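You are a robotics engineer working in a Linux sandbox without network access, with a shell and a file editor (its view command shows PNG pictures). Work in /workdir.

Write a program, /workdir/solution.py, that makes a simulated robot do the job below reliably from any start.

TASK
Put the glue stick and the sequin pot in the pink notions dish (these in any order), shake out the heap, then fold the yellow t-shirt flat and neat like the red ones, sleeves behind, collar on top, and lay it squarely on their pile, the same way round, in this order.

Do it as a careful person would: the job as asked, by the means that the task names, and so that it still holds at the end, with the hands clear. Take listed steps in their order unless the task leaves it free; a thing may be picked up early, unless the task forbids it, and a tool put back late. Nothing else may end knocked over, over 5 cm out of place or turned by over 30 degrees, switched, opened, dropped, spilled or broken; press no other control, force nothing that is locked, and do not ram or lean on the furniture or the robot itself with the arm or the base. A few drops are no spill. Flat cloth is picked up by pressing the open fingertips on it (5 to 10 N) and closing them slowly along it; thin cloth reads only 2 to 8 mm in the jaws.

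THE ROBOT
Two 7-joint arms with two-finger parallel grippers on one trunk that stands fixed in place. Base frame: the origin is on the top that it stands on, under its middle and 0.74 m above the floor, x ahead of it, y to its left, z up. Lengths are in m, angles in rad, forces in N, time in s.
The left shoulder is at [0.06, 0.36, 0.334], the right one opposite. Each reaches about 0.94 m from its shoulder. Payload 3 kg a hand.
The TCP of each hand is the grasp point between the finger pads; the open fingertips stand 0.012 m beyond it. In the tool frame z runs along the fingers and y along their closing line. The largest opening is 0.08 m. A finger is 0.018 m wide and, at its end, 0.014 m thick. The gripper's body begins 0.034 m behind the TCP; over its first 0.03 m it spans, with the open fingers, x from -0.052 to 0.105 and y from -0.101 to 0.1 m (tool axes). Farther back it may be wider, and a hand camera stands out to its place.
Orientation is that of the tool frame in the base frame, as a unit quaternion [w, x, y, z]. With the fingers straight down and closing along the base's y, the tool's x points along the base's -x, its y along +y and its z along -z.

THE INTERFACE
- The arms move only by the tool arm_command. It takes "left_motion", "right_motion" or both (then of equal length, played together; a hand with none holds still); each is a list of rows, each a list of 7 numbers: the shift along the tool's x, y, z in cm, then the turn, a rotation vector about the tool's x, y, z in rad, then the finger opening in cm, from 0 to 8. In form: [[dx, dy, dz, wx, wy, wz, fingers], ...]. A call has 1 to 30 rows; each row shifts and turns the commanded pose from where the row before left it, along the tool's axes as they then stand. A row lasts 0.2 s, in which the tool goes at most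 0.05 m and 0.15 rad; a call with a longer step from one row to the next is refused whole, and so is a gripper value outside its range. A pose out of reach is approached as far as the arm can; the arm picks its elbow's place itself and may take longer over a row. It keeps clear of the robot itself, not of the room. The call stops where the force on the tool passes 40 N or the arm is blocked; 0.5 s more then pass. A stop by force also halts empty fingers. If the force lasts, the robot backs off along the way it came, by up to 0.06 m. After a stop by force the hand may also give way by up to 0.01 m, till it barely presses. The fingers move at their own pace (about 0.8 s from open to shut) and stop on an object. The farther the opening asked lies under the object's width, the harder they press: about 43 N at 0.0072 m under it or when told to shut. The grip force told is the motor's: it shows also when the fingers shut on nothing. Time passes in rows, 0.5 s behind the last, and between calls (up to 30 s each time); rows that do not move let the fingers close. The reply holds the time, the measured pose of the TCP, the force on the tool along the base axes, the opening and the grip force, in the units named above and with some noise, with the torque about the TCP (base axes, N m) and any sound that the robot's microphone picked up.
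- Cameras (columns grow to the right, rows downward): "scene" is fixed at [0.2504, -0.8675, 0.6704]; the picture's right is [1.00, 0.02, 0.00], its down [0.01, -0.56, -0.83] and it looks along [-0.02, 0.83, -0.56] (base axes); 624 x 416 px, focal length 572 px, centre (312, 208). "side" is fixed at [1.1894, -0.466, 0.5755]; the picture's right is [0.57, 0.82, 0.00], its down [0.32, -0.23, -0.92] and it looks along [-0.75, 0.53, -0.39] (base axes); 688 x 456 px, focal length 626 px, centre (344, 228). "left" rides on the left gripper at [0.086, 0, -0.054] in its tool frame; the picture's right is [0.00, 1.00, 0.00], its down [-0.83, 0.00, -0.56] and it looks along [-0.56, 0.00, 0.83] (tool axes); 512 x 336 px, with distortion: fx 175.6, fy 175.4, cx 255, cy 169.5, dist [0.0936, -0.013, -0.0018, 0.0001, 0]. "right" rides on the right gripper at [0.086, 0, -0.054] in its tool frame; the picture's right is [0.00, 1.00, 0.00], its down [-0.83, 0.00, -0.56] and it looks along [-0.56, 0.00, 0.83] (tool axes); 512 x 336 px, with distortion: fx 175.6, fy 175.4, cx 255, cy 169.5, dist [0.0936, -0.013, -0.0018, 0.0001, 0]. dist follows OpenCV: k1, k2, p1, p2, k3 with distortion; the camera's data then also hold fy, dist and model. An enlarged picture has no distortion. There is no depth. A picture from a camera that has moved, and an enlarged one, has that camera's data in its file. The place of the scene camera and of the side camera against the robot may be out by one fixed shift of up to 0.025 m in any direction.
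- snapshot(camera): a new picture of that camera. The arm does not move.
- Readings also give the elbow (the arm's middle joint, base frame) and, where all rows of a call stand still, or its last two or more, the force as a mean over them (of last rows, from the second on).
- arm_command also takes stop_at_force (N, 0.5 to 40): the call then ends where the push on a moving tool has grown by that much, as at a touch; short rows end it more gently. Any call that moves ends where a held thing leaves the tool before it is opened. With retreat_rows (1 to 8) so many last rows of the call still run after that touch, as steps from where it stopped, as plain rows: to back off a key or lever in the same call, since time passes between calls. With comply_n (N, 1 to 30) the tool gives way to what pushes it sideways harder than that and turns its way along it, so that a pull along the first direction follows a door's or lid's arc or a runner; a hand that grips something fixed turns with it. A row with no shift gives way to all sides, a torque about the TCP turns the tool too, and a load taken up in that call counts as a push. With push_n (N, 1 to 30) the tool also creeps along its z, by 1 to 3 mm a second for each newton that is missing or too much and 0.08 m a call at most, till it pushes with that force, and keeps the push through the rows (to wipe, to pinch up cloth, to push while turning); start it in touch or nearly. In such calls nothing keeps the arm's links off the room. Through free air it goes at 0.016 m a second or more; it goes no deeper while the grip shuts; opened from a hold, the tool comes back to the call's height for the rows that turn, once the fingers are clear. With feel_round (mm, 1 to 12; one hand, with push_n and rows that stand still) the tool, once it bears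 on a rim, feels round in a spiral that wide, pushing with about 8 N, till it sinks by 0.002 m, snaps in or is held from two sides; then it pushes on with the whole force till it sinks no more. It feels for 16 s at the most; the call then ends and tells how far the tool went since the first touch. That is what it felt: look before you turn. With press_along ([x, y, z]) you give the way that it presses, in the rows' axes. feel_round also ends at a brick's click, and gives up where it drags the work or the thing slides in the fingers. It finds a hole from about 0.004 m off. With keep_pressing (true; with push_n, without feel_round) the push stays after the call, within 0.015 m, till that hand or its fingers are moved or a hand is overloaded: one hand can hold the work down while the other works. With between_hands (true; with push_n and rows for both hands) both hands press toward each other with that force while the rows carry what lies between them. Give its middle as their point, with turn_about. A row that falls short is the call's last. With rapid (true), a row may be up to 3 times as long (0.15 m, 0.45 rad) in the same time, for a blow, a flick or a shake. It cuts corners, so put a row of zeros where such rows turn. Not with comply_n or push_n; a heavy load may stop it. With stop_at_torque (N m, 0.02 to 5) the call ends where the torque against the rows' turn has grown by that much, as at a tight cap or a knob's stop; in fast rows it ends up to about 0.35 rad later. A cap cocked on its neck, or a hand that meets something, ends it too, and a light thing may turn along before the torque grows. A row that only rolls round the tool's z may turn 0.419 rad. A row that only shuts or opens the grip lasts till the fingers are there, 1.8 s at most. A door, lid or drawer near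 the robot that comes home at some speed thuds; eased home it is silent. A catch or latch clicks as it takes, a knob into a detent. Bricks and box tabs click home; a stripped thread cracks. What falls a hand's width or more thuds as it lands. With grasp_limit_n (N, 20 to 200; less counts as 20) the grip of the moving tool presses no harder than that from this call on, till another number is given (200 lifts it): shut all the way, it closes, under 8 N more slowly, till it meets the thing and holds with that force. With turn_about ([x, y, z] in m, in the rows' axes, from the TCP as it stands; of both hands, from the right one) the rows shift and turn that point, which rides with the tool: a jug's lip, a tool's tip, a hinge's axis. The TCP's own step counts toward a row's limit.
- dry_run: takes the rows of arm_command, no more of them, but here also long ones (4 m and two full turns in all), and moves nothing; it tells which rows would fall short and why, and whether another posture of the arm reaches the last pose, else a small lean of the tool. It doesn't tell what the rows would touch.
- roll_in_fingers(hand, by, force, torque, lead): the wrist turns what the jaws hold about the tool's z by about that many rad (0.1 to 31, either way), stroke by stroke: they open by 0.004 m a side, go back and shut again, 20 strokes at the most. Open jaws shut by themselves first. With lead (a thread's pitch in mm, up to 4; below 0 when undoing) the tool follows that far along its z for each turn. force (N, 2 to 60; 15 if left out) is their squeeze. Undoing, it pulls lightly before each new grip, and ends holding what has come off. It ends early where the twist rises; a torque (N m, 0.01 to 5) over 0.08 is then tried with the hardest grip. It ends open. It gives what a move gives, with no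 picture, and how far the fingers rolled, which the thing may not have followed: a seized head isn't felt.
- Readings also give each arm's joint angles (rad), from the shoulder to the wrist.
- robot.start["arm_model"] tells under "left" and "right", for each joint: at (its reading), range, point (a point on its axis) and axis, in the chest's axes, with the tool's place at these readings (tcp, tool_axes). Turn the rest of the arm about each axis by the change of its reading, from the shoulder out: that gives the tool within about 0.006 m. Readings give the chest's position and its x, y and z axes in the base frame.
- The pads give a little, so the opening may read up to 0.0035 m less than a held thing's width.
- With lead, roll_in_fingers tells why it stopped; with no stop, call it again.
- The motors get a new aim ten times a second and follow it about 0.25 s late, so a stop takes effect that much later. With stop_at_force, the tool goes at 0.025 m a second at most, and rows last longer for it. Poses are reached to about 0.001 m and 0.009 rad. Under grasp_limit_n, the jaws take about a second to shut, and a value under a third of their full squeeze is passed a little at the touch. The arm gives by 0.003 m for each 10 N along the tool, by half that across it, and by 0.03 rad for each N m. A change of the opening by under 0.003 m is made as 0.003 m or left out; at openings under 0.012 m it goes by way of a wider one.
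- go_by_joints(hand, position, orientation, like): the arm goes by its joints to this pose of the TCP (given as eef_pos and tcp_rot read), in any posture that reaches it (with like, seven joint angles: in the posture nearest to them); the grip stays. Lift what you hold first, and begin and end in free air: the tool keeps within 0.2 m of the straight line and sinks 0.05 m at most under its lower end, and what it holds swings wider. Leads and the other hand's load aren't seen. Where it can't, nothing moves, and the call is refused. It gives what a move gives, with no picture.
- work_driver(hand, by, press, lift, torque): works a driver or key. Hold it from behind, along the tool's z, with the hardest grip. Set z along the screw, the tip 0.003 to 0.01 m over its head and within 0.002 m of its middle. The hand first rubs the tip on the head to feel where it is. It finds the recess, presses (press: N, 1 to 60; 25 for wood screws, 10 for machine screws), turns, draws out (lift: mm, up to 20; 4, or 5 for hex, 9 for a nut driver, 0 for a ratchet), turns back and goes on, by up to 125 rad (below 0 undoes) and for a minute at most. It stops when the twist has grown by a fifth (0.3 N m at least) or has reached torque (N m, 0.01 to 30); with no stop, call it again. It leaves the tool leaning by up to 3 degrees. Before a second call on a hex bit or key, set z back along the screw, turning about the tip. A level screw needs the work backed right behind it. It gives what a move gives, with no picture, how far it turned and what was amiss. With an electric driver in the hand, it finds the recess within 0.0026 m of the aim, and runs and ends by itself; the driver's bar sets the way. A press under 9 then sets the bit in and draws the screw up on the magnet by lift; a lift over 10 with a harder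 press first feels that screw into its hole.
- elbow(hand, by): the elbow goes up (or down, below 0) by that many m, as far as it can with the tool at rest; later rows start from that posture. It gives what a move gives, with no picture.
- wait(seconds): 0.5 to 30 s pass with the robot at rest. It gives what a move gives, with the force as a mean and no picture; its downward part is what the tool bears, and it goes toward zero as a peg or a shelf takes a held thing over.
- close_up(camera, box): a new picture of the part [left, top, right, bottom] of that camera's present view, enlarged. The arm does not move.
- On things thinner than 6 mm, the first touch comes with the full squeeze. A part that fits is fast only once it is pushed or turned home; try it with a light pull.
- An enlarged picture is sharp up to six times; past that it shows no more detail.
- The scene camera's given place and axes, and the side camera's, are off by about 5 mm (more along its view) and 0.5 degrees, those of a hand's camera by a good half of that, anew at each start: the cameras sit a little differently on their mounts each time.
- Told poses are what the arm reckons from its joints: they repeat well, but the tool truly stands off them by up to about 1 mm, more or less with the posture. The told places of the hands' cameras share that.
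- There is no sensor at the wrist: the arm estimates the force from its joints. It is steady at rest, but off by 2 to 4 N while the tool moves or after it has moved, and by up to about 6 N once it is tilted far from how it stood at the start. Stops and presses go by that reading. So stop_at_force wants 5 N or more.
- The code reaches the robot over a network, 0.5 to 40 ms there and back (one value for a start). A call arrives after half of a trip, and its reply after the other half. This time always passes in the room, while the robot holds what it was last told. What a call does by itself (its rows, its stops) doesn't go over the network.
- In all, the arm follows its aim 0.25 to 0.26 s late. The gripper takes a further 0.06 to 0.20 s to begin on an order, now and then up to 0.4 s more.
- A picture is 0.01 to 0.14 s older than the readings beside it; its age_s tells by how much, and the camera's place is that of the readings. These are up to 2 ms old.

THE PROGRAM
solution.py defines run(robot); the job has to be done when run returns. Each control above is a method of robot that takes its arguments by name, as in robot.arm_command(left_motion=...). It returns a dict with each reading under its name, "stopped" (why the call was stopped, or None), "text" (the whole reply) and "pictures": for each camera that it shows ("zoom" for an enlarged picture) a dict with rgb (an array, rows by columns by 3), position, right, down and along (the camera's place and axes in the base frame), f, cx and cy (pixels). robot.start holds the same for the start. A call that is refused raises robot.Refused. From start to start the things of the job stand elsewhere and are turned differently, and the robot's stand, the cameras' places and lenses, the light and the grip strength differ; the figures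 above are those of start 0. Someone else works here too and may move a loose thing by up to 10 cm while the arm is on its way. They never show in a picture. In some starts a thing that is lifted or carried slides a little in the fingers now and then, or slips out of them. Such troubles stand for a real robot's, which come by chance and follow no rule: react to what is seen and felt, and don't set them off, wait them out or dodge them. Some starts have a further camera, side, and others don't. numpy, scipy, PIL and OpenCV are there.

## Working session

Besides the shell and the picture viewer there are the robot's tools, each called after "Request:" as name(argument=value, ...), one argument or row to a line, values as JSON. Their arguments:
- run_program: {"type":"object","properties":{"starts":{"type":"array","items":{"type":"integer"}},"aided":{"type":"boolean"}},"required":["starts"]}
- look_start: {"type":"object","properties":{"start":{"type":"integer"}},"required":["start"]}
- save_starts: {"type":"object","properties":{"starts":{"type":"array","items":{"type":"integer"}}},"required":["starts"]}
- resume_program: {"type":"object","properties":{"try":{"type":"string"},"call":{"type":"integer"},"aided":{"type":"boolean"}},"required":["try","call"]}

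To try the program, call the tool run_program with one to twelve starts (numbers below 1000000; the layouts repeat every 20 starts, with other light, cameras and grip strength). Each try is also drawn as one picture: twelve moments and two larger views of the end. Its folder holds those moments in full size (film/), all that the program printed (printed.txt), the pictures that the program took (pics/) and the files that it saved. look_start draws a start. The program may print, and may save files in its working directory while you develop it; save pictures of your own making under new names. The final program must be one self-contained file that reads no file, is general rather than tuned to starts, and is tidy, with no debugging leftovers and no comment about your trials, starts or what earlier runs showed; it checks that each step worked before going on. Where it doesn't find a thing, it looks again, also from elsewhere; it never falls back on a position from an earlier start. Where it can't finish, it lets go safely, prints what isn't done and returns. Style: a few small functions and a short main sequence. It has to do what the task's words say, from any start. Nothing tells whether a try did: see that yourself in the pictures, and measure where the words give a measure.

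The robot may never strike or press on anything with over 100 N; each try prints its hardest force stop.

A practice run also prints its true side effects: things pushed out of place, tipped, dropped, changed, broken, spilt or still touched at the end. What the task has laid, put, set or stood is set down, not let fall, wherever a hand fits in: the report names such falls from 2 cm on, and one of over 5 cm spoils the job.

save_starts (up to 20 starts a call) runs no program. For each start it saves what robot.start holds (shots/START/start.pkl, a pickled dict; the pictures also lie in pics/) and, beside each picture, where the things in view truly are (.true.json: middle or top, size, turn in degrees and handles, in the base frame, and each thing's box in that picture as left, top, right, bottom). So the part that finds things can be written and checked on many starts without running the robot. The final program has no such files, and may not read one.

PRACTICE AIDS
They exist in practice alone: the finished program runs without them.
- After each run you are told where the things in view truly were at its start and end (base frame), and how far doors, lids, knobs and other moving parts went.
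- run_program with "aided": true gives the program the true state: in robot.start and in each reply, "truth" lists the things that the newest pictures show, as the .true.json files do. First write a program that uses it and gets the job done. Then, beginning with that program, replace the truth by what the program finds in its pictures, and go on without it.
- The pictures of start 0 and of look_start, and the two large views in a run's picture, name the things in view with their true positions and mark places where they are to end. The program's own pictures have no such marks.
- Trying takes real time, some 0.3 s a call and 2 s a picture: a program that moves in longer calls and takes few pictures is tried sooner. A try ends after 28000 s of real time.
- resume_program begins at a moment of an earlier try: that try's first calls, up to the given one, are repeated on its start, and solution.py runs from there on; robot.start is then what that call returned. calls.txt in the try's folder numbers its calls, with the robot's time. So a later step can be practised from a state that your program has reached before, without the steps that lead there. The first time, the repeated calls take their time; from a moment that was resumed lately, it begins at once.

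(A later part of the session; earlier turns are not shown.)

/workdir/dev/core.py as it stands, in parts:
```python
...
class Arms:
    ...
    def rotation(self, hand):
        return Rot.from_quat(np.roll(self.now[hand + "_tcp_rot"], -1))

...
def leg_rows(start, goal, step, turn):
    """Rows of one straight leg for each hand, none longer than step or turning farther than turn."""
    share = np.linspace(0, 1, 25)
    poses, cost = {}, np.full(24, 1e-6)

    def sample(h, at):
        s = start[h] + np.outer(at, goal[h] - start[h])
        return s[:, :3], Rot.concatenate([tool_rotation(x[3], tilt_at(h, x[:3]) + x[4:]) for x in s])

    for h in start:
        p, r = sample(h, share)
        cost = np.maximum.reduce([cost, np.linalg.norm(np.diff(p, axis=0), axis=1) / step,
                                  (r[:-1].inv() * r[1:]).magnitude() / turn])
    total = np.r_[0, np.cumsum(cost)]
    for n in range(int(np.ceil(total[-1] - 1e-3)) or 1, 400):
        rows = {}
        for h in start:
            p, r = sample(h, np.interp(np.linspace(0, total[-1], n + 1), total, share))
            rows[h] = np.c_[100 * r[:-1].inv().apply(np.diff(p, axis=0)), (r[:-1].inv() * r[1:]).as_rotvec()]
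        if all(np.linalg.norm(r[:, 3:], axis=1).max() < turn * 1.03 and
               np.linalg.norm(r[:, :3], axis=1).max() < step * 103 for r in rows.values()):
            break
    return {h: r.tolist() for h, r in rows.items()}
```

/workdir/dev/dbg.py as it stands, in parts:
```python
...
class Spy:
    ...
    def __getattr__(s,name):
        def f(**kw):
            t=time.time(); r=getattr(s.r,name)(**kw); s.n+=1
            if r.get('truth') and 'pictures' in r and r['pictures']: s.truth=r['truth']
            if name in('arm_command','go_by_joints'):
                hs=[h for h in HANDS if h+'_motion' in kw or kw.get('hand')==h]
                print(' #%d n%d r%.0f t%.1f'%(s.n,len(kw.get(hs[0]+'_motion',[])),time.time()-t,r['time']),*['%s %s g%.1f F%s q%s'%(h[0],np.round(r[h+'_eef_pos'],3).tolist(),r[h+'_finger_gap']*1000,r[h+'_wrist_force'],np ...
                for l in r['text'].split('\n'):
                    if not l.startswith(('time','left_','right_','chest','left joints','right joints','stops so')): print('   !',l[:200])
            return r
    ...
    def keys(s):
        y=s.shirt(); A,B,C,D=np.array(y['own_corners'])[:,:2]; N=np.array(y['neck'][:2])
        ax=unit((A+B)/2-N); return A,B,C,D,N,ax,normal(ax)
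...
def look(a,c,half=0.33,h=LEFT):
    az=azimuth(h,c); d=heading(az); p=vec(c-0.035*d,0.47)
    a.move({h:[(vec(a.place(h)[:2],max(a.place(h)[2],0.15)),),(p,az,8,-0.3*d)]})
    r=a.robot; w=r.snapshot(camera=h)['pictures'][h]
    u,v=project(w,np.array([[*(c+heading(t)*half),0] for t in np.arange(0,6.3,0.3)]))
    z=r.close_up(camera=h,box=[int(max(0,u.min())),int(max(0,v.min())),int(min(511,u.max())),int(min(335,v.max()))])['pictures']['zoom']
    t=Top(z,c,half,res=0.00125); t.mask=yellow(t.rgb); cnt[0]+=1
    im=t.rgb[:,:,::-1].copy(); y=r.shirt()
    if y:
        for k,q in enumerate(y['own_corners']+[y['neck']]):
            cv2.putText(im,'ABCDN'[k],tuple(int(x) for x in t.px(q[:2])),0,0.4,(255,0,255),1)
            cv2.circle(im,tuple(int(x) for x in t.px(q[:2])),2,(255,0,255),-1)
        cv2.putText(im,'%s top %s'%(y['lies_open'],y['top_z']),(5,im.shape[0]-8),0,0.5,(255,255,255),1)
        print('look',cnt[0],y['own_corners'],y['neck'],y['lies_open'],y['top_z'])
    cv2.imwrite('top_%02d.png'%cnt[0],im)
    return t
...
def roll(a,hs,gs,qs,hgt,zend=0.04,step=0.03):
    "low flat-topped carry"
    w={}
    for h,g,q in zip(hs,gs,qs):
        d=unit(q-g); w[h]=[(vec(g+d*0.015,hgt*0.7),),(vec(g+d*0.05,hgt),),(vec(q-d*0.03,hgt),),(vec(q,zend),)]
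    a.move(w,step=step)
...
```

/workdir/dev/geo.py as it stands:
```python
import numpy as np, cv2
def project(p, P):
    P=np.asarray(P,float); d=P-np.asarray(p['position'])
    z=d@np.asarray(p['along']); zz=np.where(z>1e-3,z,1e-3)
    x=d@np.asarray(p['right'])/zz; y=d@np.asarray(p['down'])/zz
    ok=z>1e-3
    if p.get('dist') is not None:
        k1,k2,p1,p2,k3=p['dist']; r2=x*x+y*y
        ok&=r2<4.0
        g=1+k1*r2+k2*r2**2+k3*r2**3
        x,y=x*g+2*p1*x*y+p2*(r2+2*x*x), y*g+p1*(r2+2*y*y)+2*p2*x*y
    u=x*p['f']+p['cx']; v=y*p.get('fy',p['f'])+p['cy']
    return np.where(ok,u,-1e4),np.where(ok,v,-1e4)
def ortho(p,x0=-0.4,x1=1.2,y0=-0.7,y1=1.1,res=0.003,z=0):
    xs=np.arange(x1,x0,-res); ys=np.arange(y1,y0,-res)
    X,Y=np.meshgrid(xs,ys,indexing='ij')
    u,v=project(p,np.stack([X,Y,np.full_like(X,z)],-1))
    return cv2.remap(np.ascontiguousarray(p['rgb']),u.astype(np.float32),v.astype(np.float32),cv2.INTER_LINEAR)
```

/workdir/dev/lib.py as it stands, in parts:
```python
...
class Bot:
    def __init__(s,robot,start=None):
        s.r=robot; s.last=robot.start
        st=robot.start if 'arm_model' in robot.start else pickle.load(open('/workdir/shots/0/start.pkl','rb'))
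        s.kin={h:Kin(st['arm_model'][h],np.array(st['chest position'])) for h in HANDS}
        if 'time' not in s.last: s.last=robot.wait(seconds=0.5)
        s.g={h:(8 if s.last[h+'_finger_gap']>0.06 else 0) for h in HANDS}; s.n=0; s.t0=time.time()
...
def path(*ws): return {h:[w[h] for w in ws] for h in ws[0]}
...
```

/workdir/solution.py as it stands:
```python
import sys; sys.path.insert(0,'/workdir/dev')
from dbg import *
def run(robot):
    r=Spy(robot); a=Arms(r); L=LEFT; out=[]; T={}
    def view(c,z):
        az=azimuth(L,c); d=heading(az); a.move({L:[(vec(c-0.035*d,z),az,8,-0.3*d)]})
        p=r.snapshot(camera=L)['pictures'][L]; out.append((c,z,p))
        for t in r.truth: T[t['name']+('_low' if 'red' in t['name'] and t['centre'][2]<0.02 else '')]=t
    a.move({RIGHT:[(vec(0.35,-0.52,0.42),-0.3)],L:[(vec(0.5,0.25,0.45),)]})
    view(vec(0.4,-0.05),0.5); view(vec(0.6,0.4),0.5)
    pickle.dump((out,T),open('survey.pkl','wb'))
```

Request:
run_program(
  starts=[20,23,24,26,29,30,31,33,37,38],
  aided=true,
)

```text
start 20: the program ran to its end; ended at 8 s after 5 calls; force stops 0; side effects: none; picture: runs/019_start20/film.png
truly, at the start (base frame, m): glue stick middle [0.455, -0.005, 0.036], turned 21.0 degrees; pink notions dish top [0.163, -0.217, 0.004], turned 44.0 degrees; sequin pot middle [0.714, 0.312, 0.015], turned 46.0 degrees; yellow t-shirt middle [0.571, 0.151, 0.032], its own corners (two of the hem, then the upper outer ends) [[0.63, 0.099, 0.001], [0.573, 0.143, 0.001], [0.606, 0.256, 0.001], [0.556, 0.058, 0.001]], the middle of its top edge [0.528, 0.226, 0.005], 21% lying open
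truly, at the end (base frame, m): glue stick middle [0.455, -0.005, 0.036], turned 21.0 degrees; pink notions dish top [0.163, -0.217, 0.004], turned 44.0 degrees; sequin pot middle [0.714, 0.312, 0.015], turned 46.0 degrees; yellow t-shirt middle [0.571, 0.151, 0.032], its own corners (two of the hem, then the upper outer ends) [[0.63, 0.099, 0.001], [0.573, 0.143, 0.001], [0.606, 0.256, 0.001], [0.556, 0.058, 0.001]], the middle of its top edge [0.528, 0.226, 0.005], 21% lying open

start 23: the program ran to its end; ended at 8 s after 5 calls; force stops 0; side effects: none; picture: runs/019_start23/film.png
truly, at the start (base frame, m): glue stick middle [0.649, 0.111, 0.036], turned 110.0 degrees; pink notions dish top [0.539, -0.246, 0.004], turned 100.0 degrees; sequin pot middle [0.594, 0.537, 0.015], turned 71.0 degrees; yellow t-shirt middle [0.603, 0.329, 0.032], its own corners (two of the hem, then the upper outer ends) [[0.524, 0.325, 0.001], [0.596, 0.334, 0.001], [0.652, 0.231, 0.001], [0.548, 0.406, 0.001]], the middle of its top edge [0.687, 0.307, 0.005], 21% lying open; folded red t-shirt middle [0.504, -0.045, 0.031], turned 87.0 degrees; folded red t-shirt middle [0.506, -0.033, 0.01], turned 84.0 degrees; notions dish middle [0.539, -0.246, 0.014], turned 100.0 degrees
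truly, at the end (base frame, m): glue stick middle [0.649, 0.111, 0.036], turned 110.0 degrees; pink notions dish top [0.539, -0.246, 0.004], turned 100.0 degrees; sequin pot middle [0.594, 0.537, 0.015], turned 71.0 degrees; yellow t-shirt middle [0.603, 0.329, 0.032], its own corners (two of the hem, then the upper outer ends) [[0.524, 0.325, 0.001], [0.596, 0.334, 0.001], [0.652, 0.231, 0.001], [0.548, 0.406, 0.001]], the middle of its top edge [0.687, 0.307, 0.005], 21% lying open

start 24: the program ran to its end; ended at 8 s after 5 calls; force stops 0; side effects: none; picture: runs/019_start24/film.png
truly, at the start (base frame, m): glue stick middle [0.514, 0.021, 0.036], turned 56.0 degrees; pink notions dish top [0.178, -0.179, 0.004], turned 47.0 degrees; sequin pot middle [0.786, 0.359, 0.015], turned 42.0 degrees; yellow t-shirt middle [0.624, 0.195, 0.032], its own corners (two of the hem, then the upper outer ends) [[0.565, 0.248, 0.001], [0.622, 0.204, 0.001], [0.589, 0.091, 0.001], [0.639, 0.288, 0.001]], the middle of its top edge [0.667, 0.121, 0.005], 21% lying open; folded red t-shirt middle [0.294, 0.001, 0.031], turned 51.0 degrees; folded red t-shirt middle [0.296, 0.005, 0.01], turned 49.0 degrees
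truly, at the end (base frame, m): glue stick middle [0.514, 0.021, 0.036], turned 56.0 degrees; pink notions dish top [0.178, -0.179, 0.004], turned 47.0 degrees; sequin pot middle [0.786, 0.359, 0.015], turned 42.0 degrees; yellow t-shirt middle [0.624, 0.195, 0.032], its own corners (two of the hem, then the upper outer ends) [[0.565, 0.248, 0.001], [0.622, 0.204, 0.001], [0.589, 0.091, 0.001], [0.639, 0.288, 0.001]], the middle of its top edge [0.667, 0.121, 0.005], 21% lying open

start 26: the program ran to its end; ended at 9 s after 5 calls; force stops 0; side effects: none; picture: runs/019_start26/film.png
truly, at the start (base frame, m): glue stick middle [0.486, 0.183, 0.036], turned 73.0 degrees; pink notions dish top [0.381, -0.191, 0.004], turned 86.0 degrees; sequin pot middle [0.444, 0.574, 0.015], turned 102.0 degrees; yellow t-shirt middle [0.447, 0.361, 0.032], its own corners (two of the hem, then the upper outer ends) [[0.526, 0.366, 0.001], [0.454, 0.356, 0.001], [0.397, 0.459, 0.001], [0.502, 0.284, 0.001]], the middle of its top edge [0.363, 0.383, 0.005], 21% lying open; folded red t-shirt middle [0.392, 0.014, 0.031], turned 90.0 degrees; folded red t-shirt middle [0.393, 0.023, 0.01], turned 88.0 degrees; notions dish middle [0.381, -0.191, 0.014], turned 86.0 degrees
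truly, at the end (base frame, m): glue stick middle [0.486, 0.183, 0.036], turned 73.0 degrees; pink notions dish top [0.381, -0.191, 0.004], turned 86.0 degrees; sequin pot middle [0.444, 0.574, 0.015], turned 102.0 degrees; yellow t-shirt middle [0.447, 0.361, 0.032], its own corners (two of the hem, then the upper outer ends) [[0.526, 0.366, 0.001], [0.454, 0.356, 0.001], [0.397, 0.459, 0.001], [0.502, 0.284, 0.001]], the middle of its top edge [0.363, 0.383, 0.005], 21% lying open

start 29: the program ran to its end; ended at 7 s after 5 calls; force stops 0; side effects: none; picture: runs/019_start29/film.png
truly, at the start (base frame, m): glue stick middle [0.545, -0.005, 0.036], turned 57.0 degrees; pink notions dish top [0.214, -0.211, 0.004], turned 57.0 degrees; sequin pot middle [0.818, 0.323, 0.015], turned 41.0 degrees; yellow t-shirt middle [0.642, 0.151, 0.032], its own corners (two of the hem, then the upper outer ends) [[0.701, 0.099, 0.001], [0.644, 0.143, 0.001], [0.676, 0.255, 0.001], [0.626, 0.058, 0.001]], the middle of its top edge [0.598, 0.226, 0.005], 21% lying open
truly, at the end (base frame, m): glue stick middle [0.545, -0.005, 0.036], turned 57.0 degrees; pink notions dish top [0.214, -0.211, 0.004], turned 57.0 degrees; sequin pot middle [0.818, 0.323, 0.015], turned 41.0 degrees; yellow t-shirt middle [0.642, 0.151, 0.032], its own corners (two of the hem, then the upper outer ends) [[0.701, 0.099, 0.001], [0.644, 0.143, 0.001], [0.676, 0.255, 0.001], [0.626, 0.058, 0.001]], the middle of its top edge [0.598, 0.226, 0.005], 21% lying open

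start 30: the program ran to its end; ended at 7 s after 5 calls; force stops 0; side effects: none; picture: runs/019_start30/film.png
truly, at the start (base frame, m): glue stick middle [0.494, -0.034, 0.036], turned 38.0 degrees; pink notions dish top [0.183, -0.249, 0.004], turned 49.0 degrees; sequin pot middle [0.793, 0.271, 0.015], turned 68.0 degrees; yellow t-shirt middle [0.624, 0.125, 0.032], its own corners (two of the hem, then the upper outer ends) [[0.565, 0.177, 0.001], [0.622, 0.133, 0.001], [0.589, 0.02, 0.001], [0.639, 0.218, 0.001]], the middle of its top edge [0.667, 0.05, 0.005], 21% lying open
truly, at the end (base frame, m): glue stick middle [0.494, -0.034, 0.036], turned 38.0 degrees; pink notions dish top [0.183, -0.249, 0.004], turned 49.0 degrees; sequin pot middle [0.793, 0.271, 0.015], turned 68.0 degrees; yellow t-shirt middle [0.624, 0.125, 0.032], its own corners (two of the hem, then the upper outer ends) [[0.565, 0.177, 0.001], [0.622, 0.133, 0.001], [0.589, 0.02, 0.001], [0.639, 0.218, 0.001]], the middle of its top edge [0.667, 0.05, 0.005], 21% lying open

start 31: the program ran to its end; ended at 8 s after 5 calls; force stops 0; side effects: none; picture: runs/019_start31/film.png
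truly, at the start (base frame, m): glue stick middle [0.546, -0.013, 0.036], turned 53.0 degrees; pink notions dish top [0.234, -0.232, 0.004], turned 45.0 degrees; sequin pot middle [0.8, 0.302, 0.015], turned 54.0 degrees; yellow t-shirt middle [0.659, 0.16, 0.032], its own corners (two of the hem, then the upper outer ends) [[0.6, 0.212, 0.001], [0.658, 0.168, 0.001], [0.625, 0.056, 0.001], [0.675, 0.253, 0.001]], the middle of its top edge [0.703, 0.085, 0.005], 21% lying open; folded red t-shirt middle [0.351, -0.069, 0.031], turned 60.0 degrees; folded red t-shirt middle [0.351, -0.066, 0.01], turned 57.0 degrees; notions dish middle [0.234, -0.232, 0.014], turned 45.0 degrees
truly, at the end (base frame, m): glue stick middle [0.546, -0.013, 0.036], turned 53.0 degrees; pink notions dish top [0.234, -0.232, 0.004], turned 45.0 degrees; sequin pot middle [0.8, 0.302, 0.015], turned 54.0 degrees; yellow t-shirt middle [0.659, 0.16, 0.032], its own corners (two of the hem, then the upper outer ends) [[0.6, 0.212, 0.001], [0.658, 0.168, 0.001], [0.625, 0.056, 0.001], [0.675, 0.253, 0.001]], the middle of its top edge [0.703, 0.085, 0.005], 21% lying open

start 33: the program ran to its end; ended at 9 s after 5 calls; force stops 0; side effects: none; picture: runs/019_start33/film.png
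truly, at the start (base frame, m): glue stick middle [0.53, 0.002, 0.036], turned 51.0 degrees; pink notions dish top [0.213, -0.207, 0.004], turned 60.0 degrees; sequin pot middle [0.784, 0.312, 0.015], turned 47.0 degrees; yellow t-shirt middle [0.659, 0.16, 0.032], its own corners (two of the hem, then the upper outer ends) [[0.6, 0.212, 0.001], [0.658, 0.168, 0.001], [0.625, 0.056, 0.001], [0.675, 0.253, 0.001]], the middle of its top edge [0.703, 0.085, 0.005], 21% lying open; quilting frame back left post lock middle [0.659, 1.046, 0.125], turned to -0.0 degrees (shut 0.0, open 80.0); quilting frame left rail knob middle [0.861, 0.929, 0.215], turned to 0.0 degrees (shut 0.0, open 180.0); quilting frame front left post lock middle [0.848, 0.871, 0.125], turned to -0.0 degrees (shut 0.0, open 80.0); folded red t-shirt middle [0.337, -0.027, 0.031], turned 47.0 degrees; folded red t-shirt middle [0.343, -0.022, 0.01], turned 44.0 degrees
truly, at the end (base frame, m): glue stick middle [0.53, 0.002, 0.036], turned 51.0 degrees; pink notions dish top [0.213, -0.207, 0.004], turned 60.0 degrees; sequin pot middle [0.784, 0.312, 0.015], turned 47.0 degrees; yellow t-shirt middle [0.659, 0.16, 0.032], its own corners (two of the hem, then the upper outer ends) [[0.6, 0.212, 0.001], [0.658, 0.168, 0.001], [0.625, 0.056, 0.001], [0.675, 0.253, 0.001]], the middle of its top edge [0.703, 0.085, 0.005], 21% lying open
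truly, parts that move: quilting frame back left post lock turns from 0 (shut) to 80 (open) degrees: -0 at the start, -0 to -0 on the way, -0 at the end; quilting frame left rail knob turns from 0 (shut) to 180 (open) degrees: 0 at the start, 0 to 0 on the way, 0 at the end; quilting frame front left post lock turns from 0 (shut) to 80 (open) degrees: -0 at the start, -0 to -0 on the way, -0 at the end

start 37: the program ran to its end; ended at 8 s after 5 calls; force stops 0; side effects: none; picture: runs/019_start37/film.png
truly, at the start (base frame, m): glue stick middle [0.445, 0.002, 0.036], turned 30.0 degrees; pink notions dish top [0.138, -0.207, 0.004], turned 41.0 degrees; sequin pot middle [0.728, 0.305, 0.015], turned 63.0 degrees; yellow t-shirt middle [0.571, 0.151, 0.032], its own corners (two of the hem, then the upper outer ends) [[0.63, 0.099, 0.001], [0.573, 0.143, 0.001], [0.606, 0.256, 0.001], [0.556, 0.058, 0.001]], the middle of its top edge [0.528, 0.226, 0.005], 21% lying open
truly, at the end (base frame, m): glue stick middle [0.445, 0.002, 0.036], turned 30.0 degrees; sequin pot middle [0.728, 0.305, 0.015], turned 63.0 degrees; yellow t-shirt middle [0.571, 0.151, 0.032], its own corners (two of the hem, then the upper outer ends) [[0.63, 0.099, 0.001], [0.573, 0.143, 0.001], [0.606, 0.256, 0.001], [0.556, 0.058, 0.001]], the middle of its top edge [0.528, 0.226, 0.005], 21% lying open

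start 38: the program ran to its end; ended at 9 s after 5 calls; force stops 0; side effects: none; picture: runs/019_start38/film.png
truly, at the start (base frame, m): glue stick middle [0.463, 0.183, 0.036], turned 95.0 degrees; pink notions dish top [0.38, -0.194, 0.004], turned 89.0 degrees; sequin pot middle [0.436, 0.607, 0.015], turned 99.0 degrees; yellow t-shirt middle [0.447, 0.361, 0.032], its own corners (two of the hem, then the upper outer ends) [[0.526, 0.365, 0.001], [0.454, 0.356, 0.001], [0.398, 0.459, 0.001], [0.502, 0.284, 0.001]], the middle of its top edge [0.363, 0.383, 0.005], 21% lying open; folded red t-shirt middle [0.379, 0.003, 0.031], turned 79.0 degrees; folded red t-shirt middle [0.382, 0.016, 0.01], turned 77.0 degrees; notions dish middle [0.38, -0.194, 0.014], turned 89.0 degrees
truly, at the end (base frame, m): glue stick middle [0.463, 0.183, 0.036], turned 95.0 degrees; pink notions dish top [0.38, -0.194, 0.004], turned 89.0 degrees; sequin pot middle [0.436, 0.607, 0.015], turned 99.0 degrees; yellow t-shirt middle [0.447, 0.361, 0.032], its own corners (two of the hem, then the upper outer ends) [[0.526, 0.365, 0.001], [0.454, 0.356, 0.001], [0.398, 0.459, 0.001], [0.502, 0.284, 0.001]], the middle of its top edge [0.363, 0.383, 0.005], 21% lying open
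```

```bash
cd /workdir; cat > dev/sv.py <<'E'
import sys; sys.path.insert(0,'/workdir/dev')
import pickle,glob,numpy as np,cv2
from geo import *
rows=[]
for f in sorted(glob.glob('runs/019_*/survey.pkl')):
    out,T=pickle.load(open(f,'rb'))
    ims=[ortho(p,-0.1,1.1,-0.6,1.0,0.006)[:,:,::-1] for c,z,p in out]
    rows.append(np.hstack(ims))
    s=f[5:16]
    for n,dz,off in (('folded red t-shirt',0.042,0.03),('pink notions dish',0.004,0),('glue stick',0.07,0),('sequin pot',0.02,0),('yellow t-shirt',0.07,0),('mat',0,0)):
        if n=='mat': c=np.array([0.4,0.25,0]) if T['yellow t-shirt']['centre'][0]>0.5 else np.array([0.25,0.2,0])
        elif n not in T: continue
        else:
            t=T[n]; c=np.array(t.get('centre') or t['top']); c[2]=dz
            if off: a=np.radians(t['yaw']+90); c[:2]+=off*np.array([np.cos(a),np.sin(a)])
        p=out[0 if c[1]<0.28 else 1][2]; u,v=project(p,c); u,v=int(u),int(v)
        h=cv2.cvtColor(p['rgb'],cv2.COLOR_RGB2HSV)[v-2:v+3,u-2:u+3].reshape(-1,3)
        if n=='sequin pot': h=cv2.cvtColor(p['rgb'],cv2.COLOR_RGB2HSV)[v-6:v+7,u-6:u+7].reshape(-1,3); h=h[h[:,1]>150]
        s+=' %s%s'%(n[:3],np.median(h,0).astype(int).tolist())
    print(s)
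cv2.imwrite('dev/out/s.png',np.vstack([np.hstack(rows[k:k+3]) for k in (0,3,6)]))
E
python3 dev/sv.py
```

```text
019_start20 pin[169, 141, 254] glu[138, 126, 160] seq[9, 176, 215] yel[19, 157, 217] mat[70, 57, 135]
019_start23 pin[172, 141, 238] glu[144, 80, 167] seq[10, 165, 233] yel[19, 165, 227] mat[62, 61, 137]
019_start24 pin[170, 137, 240] glu[138, 115, 153] seq[9, 178, 173] yel[18, 166, 166] mat[70, 60, 127]
019_start26 pin[168, 123, 255] glu[137, 119, 181] seq[10, 168, 234] yel[20, 151, 209] mat[74, 69, 148]
019_start29 pin[168, 133, 255] glu[139, 112, 169] seq[9, 176, 207] yel[18, 157, 232] mat[70, 56, 143]
019_start30 pin[169, 128, 255] glu[139, 108, 168] seq[10, 188, 178] yel[19, 163, 167] mat[69, 64, 145]
019_start31 pin[168, 140, 211] glu[137, 124, 141] seq[9, 173, 181] yel[18, 162, 138] mat[76, 64, 113]
019_start33 pin[173, 141, 246] glu[146, 100, 125] seq[10, 182, 182] yel[17, 189, 114] mat[53, 63, 104]
019_start37 pin[169, 137, 230] glu[138, 125, 146] seq[9, 173, 209] yel[19, 158, 198] mat[71, 61, 115]
019_start38 pin[169, 137, 228] glu[137, 132, 140] seq[9, 161, 230] yel[20, 156, 175] mat[74, 69, 119]
```

View /workdir/dev/out/s.png

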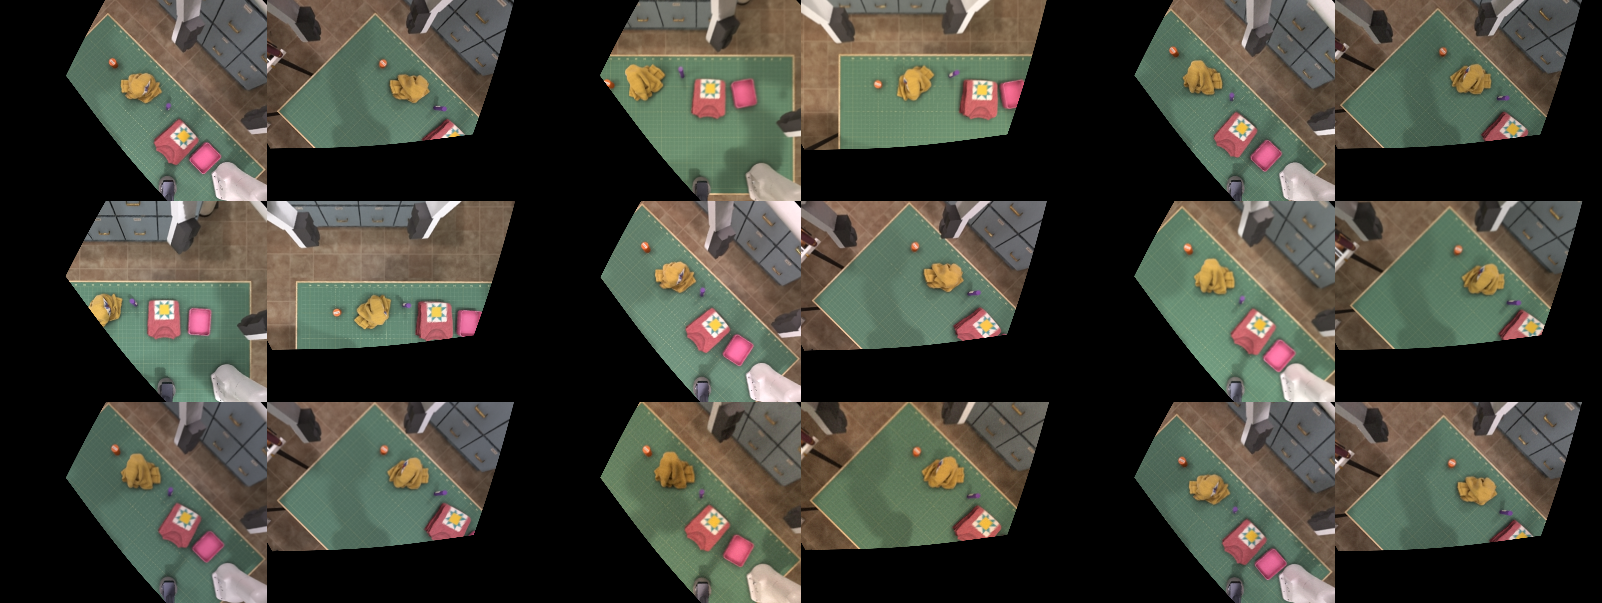

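```bash
cd /workdir; cat > dev/sv2.py <<'E'
import sys; sys.path.insert(0,'/workdir/dev')
import pickle,glob,numpy as np,cv2
from geo import *
import matplotlib
E
cat > dev/sv2.py <<'E'
import sys; sys.path.insert(0,'/workdir/dev')
import pickle,glob,numpy as np,cv2
from geo import *
ims=[]
for f in sorted(glob.glob('runs/019_*/survey.pkl')):
    out,T=pickle.load(open(f,'rb'))
    H=np.zeros((180,256))
    rgb=out[0][2]['rgb']; h=cv2.cvtColor(rgb,cv2.COLOR_RGB2HSV); m=(h[...,0]>40)&(h[...,0]<92)&(h[...,1]>30)
    g=np.array([98,130,109])/np.median(rgb[m],0); print(f[5:16],g.round(2))
    for c,z,p in out:
        o=ortho(p,-0.1,1.1,-0.6,1.0,0.003).astype(np.float32)*g.astype(np.float32)/255
        h=cv2.cvtColor(cv2.GaussianBlur(o,(0,0),0.8),cv2.COLOR_RGB2HSV); h=h[h[...,2]>0.2]
        H+=np.histogram2d(((h[:,0]+180)%360)/2,h[:,1]*255,bins=(180,256),range=((0,180),(0,256)))[0]
    im=cv2.applyColorMap(np.clip(np.log1p(H.T)*55,0,255).astype(np.uint8),cv2.COLORMAP_TURBO)[:,30:130]
    im=cv2.resize(im,(400,256),interpolation=cv2.INTER_NEAREST)
    for d in range(-120,80,20): x=int((d+120)*2); cv2.line(im,(x,0),(x,6),(255,255,255)); cv2.putText(im,str(d),(x,18),0,0.3,(255,255,255))
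    for s in range(2,10,1): cv2.putText(im,'.%d'%s,(0,int(s*25.5)+3),0,0.3,(255,255,255))
    ims.append(im)
cv2.imwrite('dev/out/s.png',np.vstack([np.hstack(ims[k:k+3]) for k in (0,3,7)]))
E
python3 dev/sv2.py
```

```text
019_start20 [1.02 1.05 1.04]
019_start23 [0.97 0.99 1.07]
019_start24 [1.1  1.1  1.11]
019_start26 [0.95 0.92 0.92]
019_start29 [0.93 0.98 0.96]
019_start30 [0.94 0.94 0.96]
019_start31 [1.21 1.21 1.17]
019_start33 [1.   1.07 1.18]
019_start37 [1.14 1.16 1.14]
019_start38 [1.17 1.16 1.15]
```

View /workdir/dev/out/s.png

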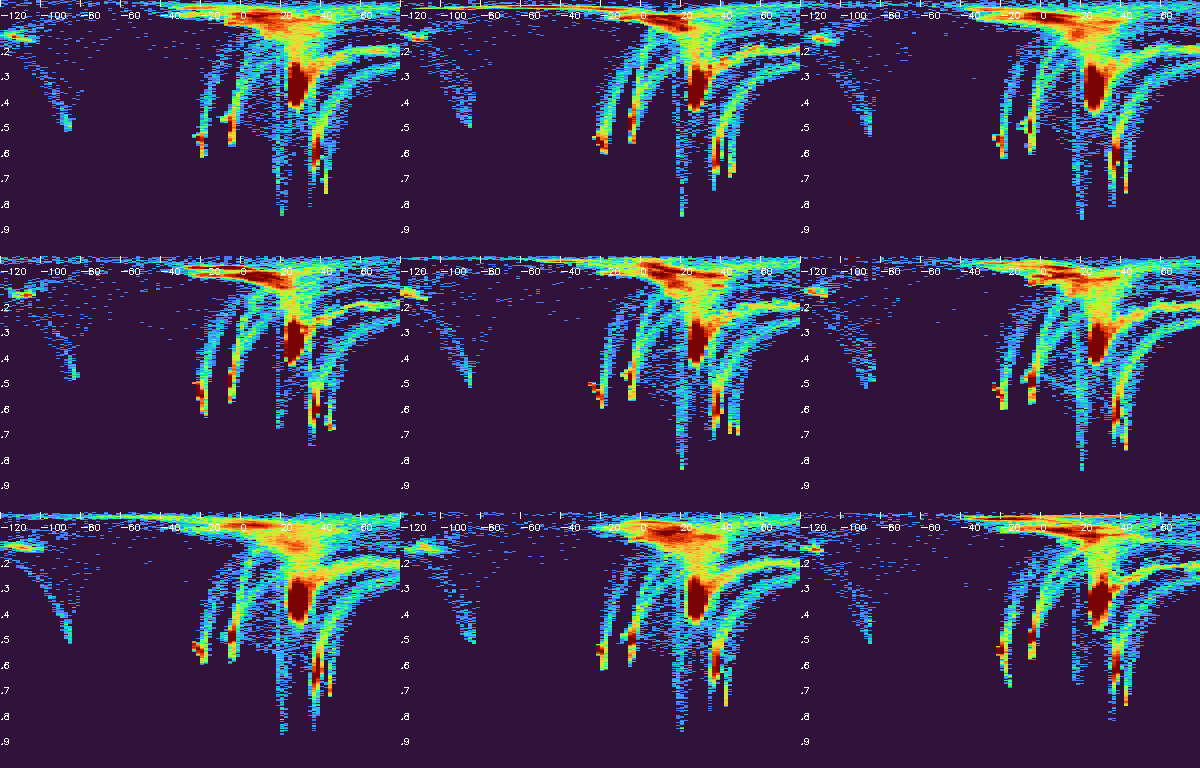

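```bash
cd /workdir; cat > dev/main.py <<'E'
"""Puts the sequin pot and the glue stick in the dish, shakes out the t-shirt, folds it and lays it on the pile.

The shirt is spread face down with its collar away from the robot and its sides are folded in. Both hands then
lift it by the shoulders and lay it on the pile, hem half first and chest on top.
"""
from collections import namedtuple

import cv2
import numpy as np
from scipy.spatial.transform import Rotation as Rot

LEFT, RIGHT = HANDS = ("left", "right")
SIDE = {LEFT: 1, RIGHT: -1}
SHOULDER = {LEFT: np.array([0.06, 0.36]), RIGHT: np.array([0.06, -0.36])}
SHOULDER_Z = 0.334
HAND_LENGTH, WRIST_OFFSET = 0.2104, 0.088
DOWN = Rot.from_quat([0, 1, 0, 0])
LEANS = np.array(sorted(np.arange(-0.9, 1.3, 0.005), key=abs))
TOUCH_Z = 0.0135
SURVEY = np.array([(0.4, -0.05), (0.6, 0.4), (0.3, 0.3)])

MAT_RGB = np.array([98, 130, 109])
COLOURS = {  # hue from and to in degrees, least saturation
    "green": (90, 178, 0.12), "yellow": (31, 60, 0.45), "orange": (10, 28, 0.5), "red": (-12.5, 8, 0.33),
    "pink": (-35, -12.5, 0.35), "purple": (-105, -62, 0.25), "blue": (-148, -118, 0.35)}

Notion = namedtuple("Notion", "name colour width height grip_z seat")
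POT = Notion("sequin pot", "orange", 0.042, 0.030, 0.018, -0.026)
GLUE = Notion("glue stick", "purple", 0.025, 0.072, 0.052, 0.030)
DISH_FLOOR, DISH_RIM = 0.004, 0.028
PILE_TOP, PILE_HALF = 0.042, np.array([0.095, 0.115])
SHIRT_LENGTH, HEM_HALF, FOLD_HALF, HOLD_HALF = 0.42, 0.157, 0.095, 0.066


class Unfinished(Exception):
    """A step could not be done."""


# ---------------------------------------------------------------- geometry

def vec(*parts):
    return np.hstack(parts).astype(float)


def unit(v):
    return np.asarray(v, float) / max(np.linalg.norm(v), 1e-9)


def dist(a, b):
    return np.linalg.norm(np.subtract(a, b), axis=-1)


def normal(d):
    return vec(-d[1], d[0])


def angle(d):
    return float(np.arctan2(d[1], d[0]))


def heading(a):
    return vec(np.cos(a), np.sin(a))


def near_angle(a, to, period=2 * np.pi):
    return to + (a - to + period / 2) % period - period / 2


def farthest(points, direction):
    """The middle of the points that lie farthest in a direction."""
    reach = points @ unit(direction)
    tip = points[np.argmax(reach)]
    return points[(reach > reach.max() - 0.003) & (dist(points, tip) < 0.02)].mean(0)


class Frame:
    """Axes on the table: `up` runs along a thing, `left` across it."""

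    def __init__(self, origin, up):
        self.origin, self.up = np.asarray(origin, float), unit(up)
        self.left = normal(self.up)

    def at(self, left, up):
        return self.origin + left * self.left + up * self.up

    def local(self, points):
        return (points - self.origin) @ self.left, (points - self.origin) @ self.up


def box_around(points):
    """The frame of the least rectangle round the points, `up` along its length, and its width and length."""
    centre, size, turn = cv2.minAreaRect((points * 1000).astype(np.float32))
    up = heading(np.radians(turn + (90 if size[1] > size[0] else 0)))
    return Frame(np.array(centre) / 1000, up), min(size) / 1000, max(size) / 1000


def depth_inside(corners, points):
    """How far points lie inside a convex polygon whose corners run anticlockwise; below 0 is outside."""
    inward = [normal(unit(b - a)) for a, b in zip(corners, np.roll(corners, -1, 0))]
    return np.min([(points - a) @ n for a, n in zip(corners, inward)], axis=0)


def hull(points):
    return cv2.convexHull(points.astype(np.float32))[:, 0].astype(float)


# ---------------------------------------------------------------- arm poses
# A pose is a place, a yaw and a tilt: the way that the fingers lean from straight down, times the angle.

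def azimuth(hand, p):
    return angle(p[:2] - SHOULDER[hand])


def in_reach(hand, p, tilts):
    """For each tilt, whether the wrist stays well within the arm's range."""
    lean = np.linalg.norm(tilts, axis=1, keepdims=True)
    along = np.c_[tilts * np.sinc(lean / np.pi), -np.cos(lean)]
    back = vec(SHOULDER[hand], SHOULDER_Z) - p + HAND_LENGTH * along
    axial = (back * along).sum(1)
    span = np.hypot(np.linalg.norm(np.cross(back, along), axis=1) - WRIST_OFFSET, axial)
    return (span > 0.245) & (span < 0.703) & (np.linalg.norm(back[:, :2], axis=1) > 0.19)


def least_lean(hand, p, way):
    fits = in_reach(hand, p, np.outer(LEANS, way))
    return float(LEANS[np.argmax(fits)]) if fits.any() else None


def tilt_at(hand, p):
    """The least tilt toward or away from the shoulder with which the hand gets to p."""
    outward = heading(azimuth(hand, p))
    lean = least_lean(hand, p, outward)
    if lean is None:
        lean = 1.17 + p[2] - SHOULDER_Z if dist(p[:2], SHOULDER[hand]) > 0.4 else LEANS.min()
    return outward * lean


def tool_rotation(yaw, tilt):
    return Rot.from_rotvec([tilt[1], -tilt[0], 0]) * Rot.from_euler("z", yaw) * DOWN


def usable_yaw(hand, p, yaw):
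    return near_angle(yaw, azimuth(hand, p) - 0.8 * SIDE[hand])


def grasp_pose(hand, p, yaw, either_way=True):
    """The yaw nearest to the given one, and a tilt about the closing line only, that reach p; or None."""
    for turn in sorted(np.arange(-1.5, 1.6, 0.15) if either_way else np.arange(-0.6, 0.7, 0.15), key=abs):
        way = heading(yaw + turn)
        lean = least_lean(hand, p, way)
        if lean is None:
            continue
        if not either_way:
            if -0.8 < lean < 0.5:
                return usable_yaw(hand, p, yaw + turn), way * lean
        elif abs(lean) < 0.45:
            return near_angle(yaw + turn, azimuth(hand, p) - 0.4 * SIDE[hand], np.pi), way * lean
        elif abs(lean) < 0.95 and abs(way @ heading(azimuth(hand, p))) > 0.93:
            return usable_yaw(hand, p, angle(-way * lean)), way * lean  # the camera on the upper side
    return None


def pair(centre, across, half, z, splay=0.0):
    """Way points for two hands on either side of a centre, cameras outward and wrists leaning apart."""
    points = {}
    for hand in HANDS:
        p, inward = vec(centre + across * half * SIDE[hand], z), -across * SIDE[hand]
        tilt = tilt_at(hand, p)
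        if splay:
            tilt = tilt + inward * max(0, splay - tilt @ inward)
        points[hand] = (p, usable_yaw(hand, p, angle(inward)), tilt)
    return points


def together(*steps):
    return {hand: [step[hand] for step in steps] for hand in steps[0]}


def leg_rows(start, goal, step, turn):
    """Rows of one straight leg for each hand, none longer than step or turning farther than turn."""
    def sample(hand, shares):
        states = start[hand] + np.outer(shares, goal[hand] - start[hand])
        turns = Rot.concatenate([tool_rotation(s[3], tilt_at(hand, s[:3]) + s[4:]) for s in states])
        back = turns[:-1].inv()
        return np.c_[100 * back.apply(np.diff(states[:, :3], axis=0)), (back * turns[1:]).as_rotvec()]

    def load(rows):
        return np.maximum(np.linalg.norm(rows[:, :3], axis=1) / (100 * step), np.linalg.norm(rows[:, 3:], axis=1) / turn)

    shares = np.linspace(0, 1, 25)
    total = np.r_[0, np.cumsum(np.max([load(sample(hand, shares)) for hand in start], axis=0) + 1e-6)]
    for count in range(int(np.ceil(total[-1])), 200):
        rows = {hand: sample(hand, np.interp(np.linspace(0, total[-1], count + 1), total, shares)) for hand in start}
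        if all(load(r).max() < 1.03 for r in rows.values()):
            return {hand: r.tolist() for hand, r in rows.items()}
    raise Unfinished("a move is out of reach")


# ---------------------------------------------------------------- pictures

class View:
    """A hand camera's picture, white-balanced and redrawn as if the camera had looked straight down."""
    SIZE, SCALE = 720, 260

    def __init__(self, picture, gains):
        self.foot, self.height = np.array(picture["position"][:2]), picture["position"][2]
        slopes = (np.indices((self.SIZE, self.SIZE)).transpose(1, 2, 0) - self.SIZE / 2) / self.SCALE
        rays = np.dstack([slopes, -np.ones(slopes.shape[:2])])
        depth = np.maximum(rays @ picture["along"], 1e-3)
        x, y = rays @ picture["right"] / depth, rays @ picture["down"] / depth
        k1, k2, p1, p2, k3 = picture.get("dist") or [0] * 5
        r2 = np.minimum(x * x + y * y, 4)
        swell = 1 + k1 * r2 + k2 * r2 ** 2 + k3 * r2 ** 3
        u = (x * swell + 2 * p1 * x * y + p2 * (r2 + 2 * x * x)) * picture["f"] + picture["cx"]
        v = (y * swell + p1 * (r2 + 2 * y * y) + 2 * p2 * x * y) * picture.get("fy", picture["f"]) + picture["cy"]
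        rgb = (picture["rgb"] * gains / 255).astype(np.float32)
        self.rgb = cv2.remap(rgb, np.where(r2 < 4, u, -9).astype(np.float32), v.astype(np.float32), cv2.INTER_LINEAR)
        self.hsv = cv2.cvtColor(cv2.GaussianBlur(self.rgb, (0, 0), 0.9), cv2.COLOR_RGB2HSV)

    def cell(self, z):
        return (self.height - z) / self.SCALE

    def blobs(self, colour, z, least, join=0.0, thin=0.003):
        """The filled patches of a colour with at least that area, largest first, as points at height z."""
        low, high, saturation = COLOURS[colour]
        hue = (self.hsv[..., 0] + 180) % 360 - 180
        mask = ((hue > low) & (hue < high) & (self.hsv[..., 1] > saturation) & (self.hsv[..., 2] > 0.1)).astype(np.uint8)
        for operation, size in ((cv2.MORPH_OPEN, thin), (cv2.MORPH_CLOSE, join)):
            width = int(size / self.cell(z) / 2) * 2 + 1
            mask = cv2.morphologyEx(mask, operation, cv2.getStructuringElement(cv2.MORPH_ELLIPSE, (width, width)))
        found = []
        for outline in cv2.findContours(mask, cv2.RETR_EXTERNAL, cv2.CHAIN_APPROX_SIMPLE)[0]:
            if cv2.contourArea(outline) * self.cell(z) ** 2 > least:
                patch = cv2.drawContours(np.zeros_like(mask), [outline], 0, 1, -1)
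                found.append(self.foot + (np.argwhere(patch) - self.SIZE / 2) * self.cell(z))
        return sorted(found, key=len, reverse=True)


def white_balance(rgb):
    """Gains that give the cutting mat its own colour."""
    hue, saturation, _ = cv2.split(cv2.cvtColor(np.ascontiguousarray(rgb), cv2.COLOR_RGB2HSV))
    mat = (hue > 38) & (hue < 95) & (saturation > 25)
    return MAT_RGB / np.median(rgb[mat], axis=0) if mat.mean() > 0.05 else np.ones(3)


# ---------------------------------------------------------------- the robot

class Bot:
    """Moves the hands along way points and takes pictures with the left hand's camera."""

    def __init__(self, robot):
        self.robot, self.now = robot, robot.start
        self.opening = {hand: 8.0 for hand in HANDS}
        self.gains = None

    def place(self, hand):
        return np.array(self.now[hand + "_eef_pos"])

    def gap(self, hand):
        return self.now[hand + "_finger_gap"]

    def holds_cloth(self, hands):
        return all(self.gap(hand) > 0.0007 for hand in hands)

    def yaw_and_tilt(self, hand):
        rotation = Rot.from_quat(np.roll(self.now[hand + "_tcp_rot"], -1))
        along = rotation.apply([0, 0, 1])
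        tilt = unit(along[:2]) * np.arccos(np.clip(-along[2], -1, 1))
        yaw = -(tool_rotation(0, tilt).inv() * rotation).as_rotvec()[2]
        return usable_yaw(hand, self.place(hand), yaw), tilt

    def send(self, rows, **options):
        for first in range(0, len(next(iter(rows.values()))), 30):
            motions = {hand + "_motion": r[first:first + 30] for hand, r in rows.items()}
            self.now = self.robot.arm_command(**motions, **options)
            if self.now["stopped"]:
                return False
        return True

    def move(self, ways, step=0.048, rest=0, opening=None, **options):
        """Runs through each hand's list of (place, yaw, tilt). A yaw left out stays; a tilt left out is the least."""
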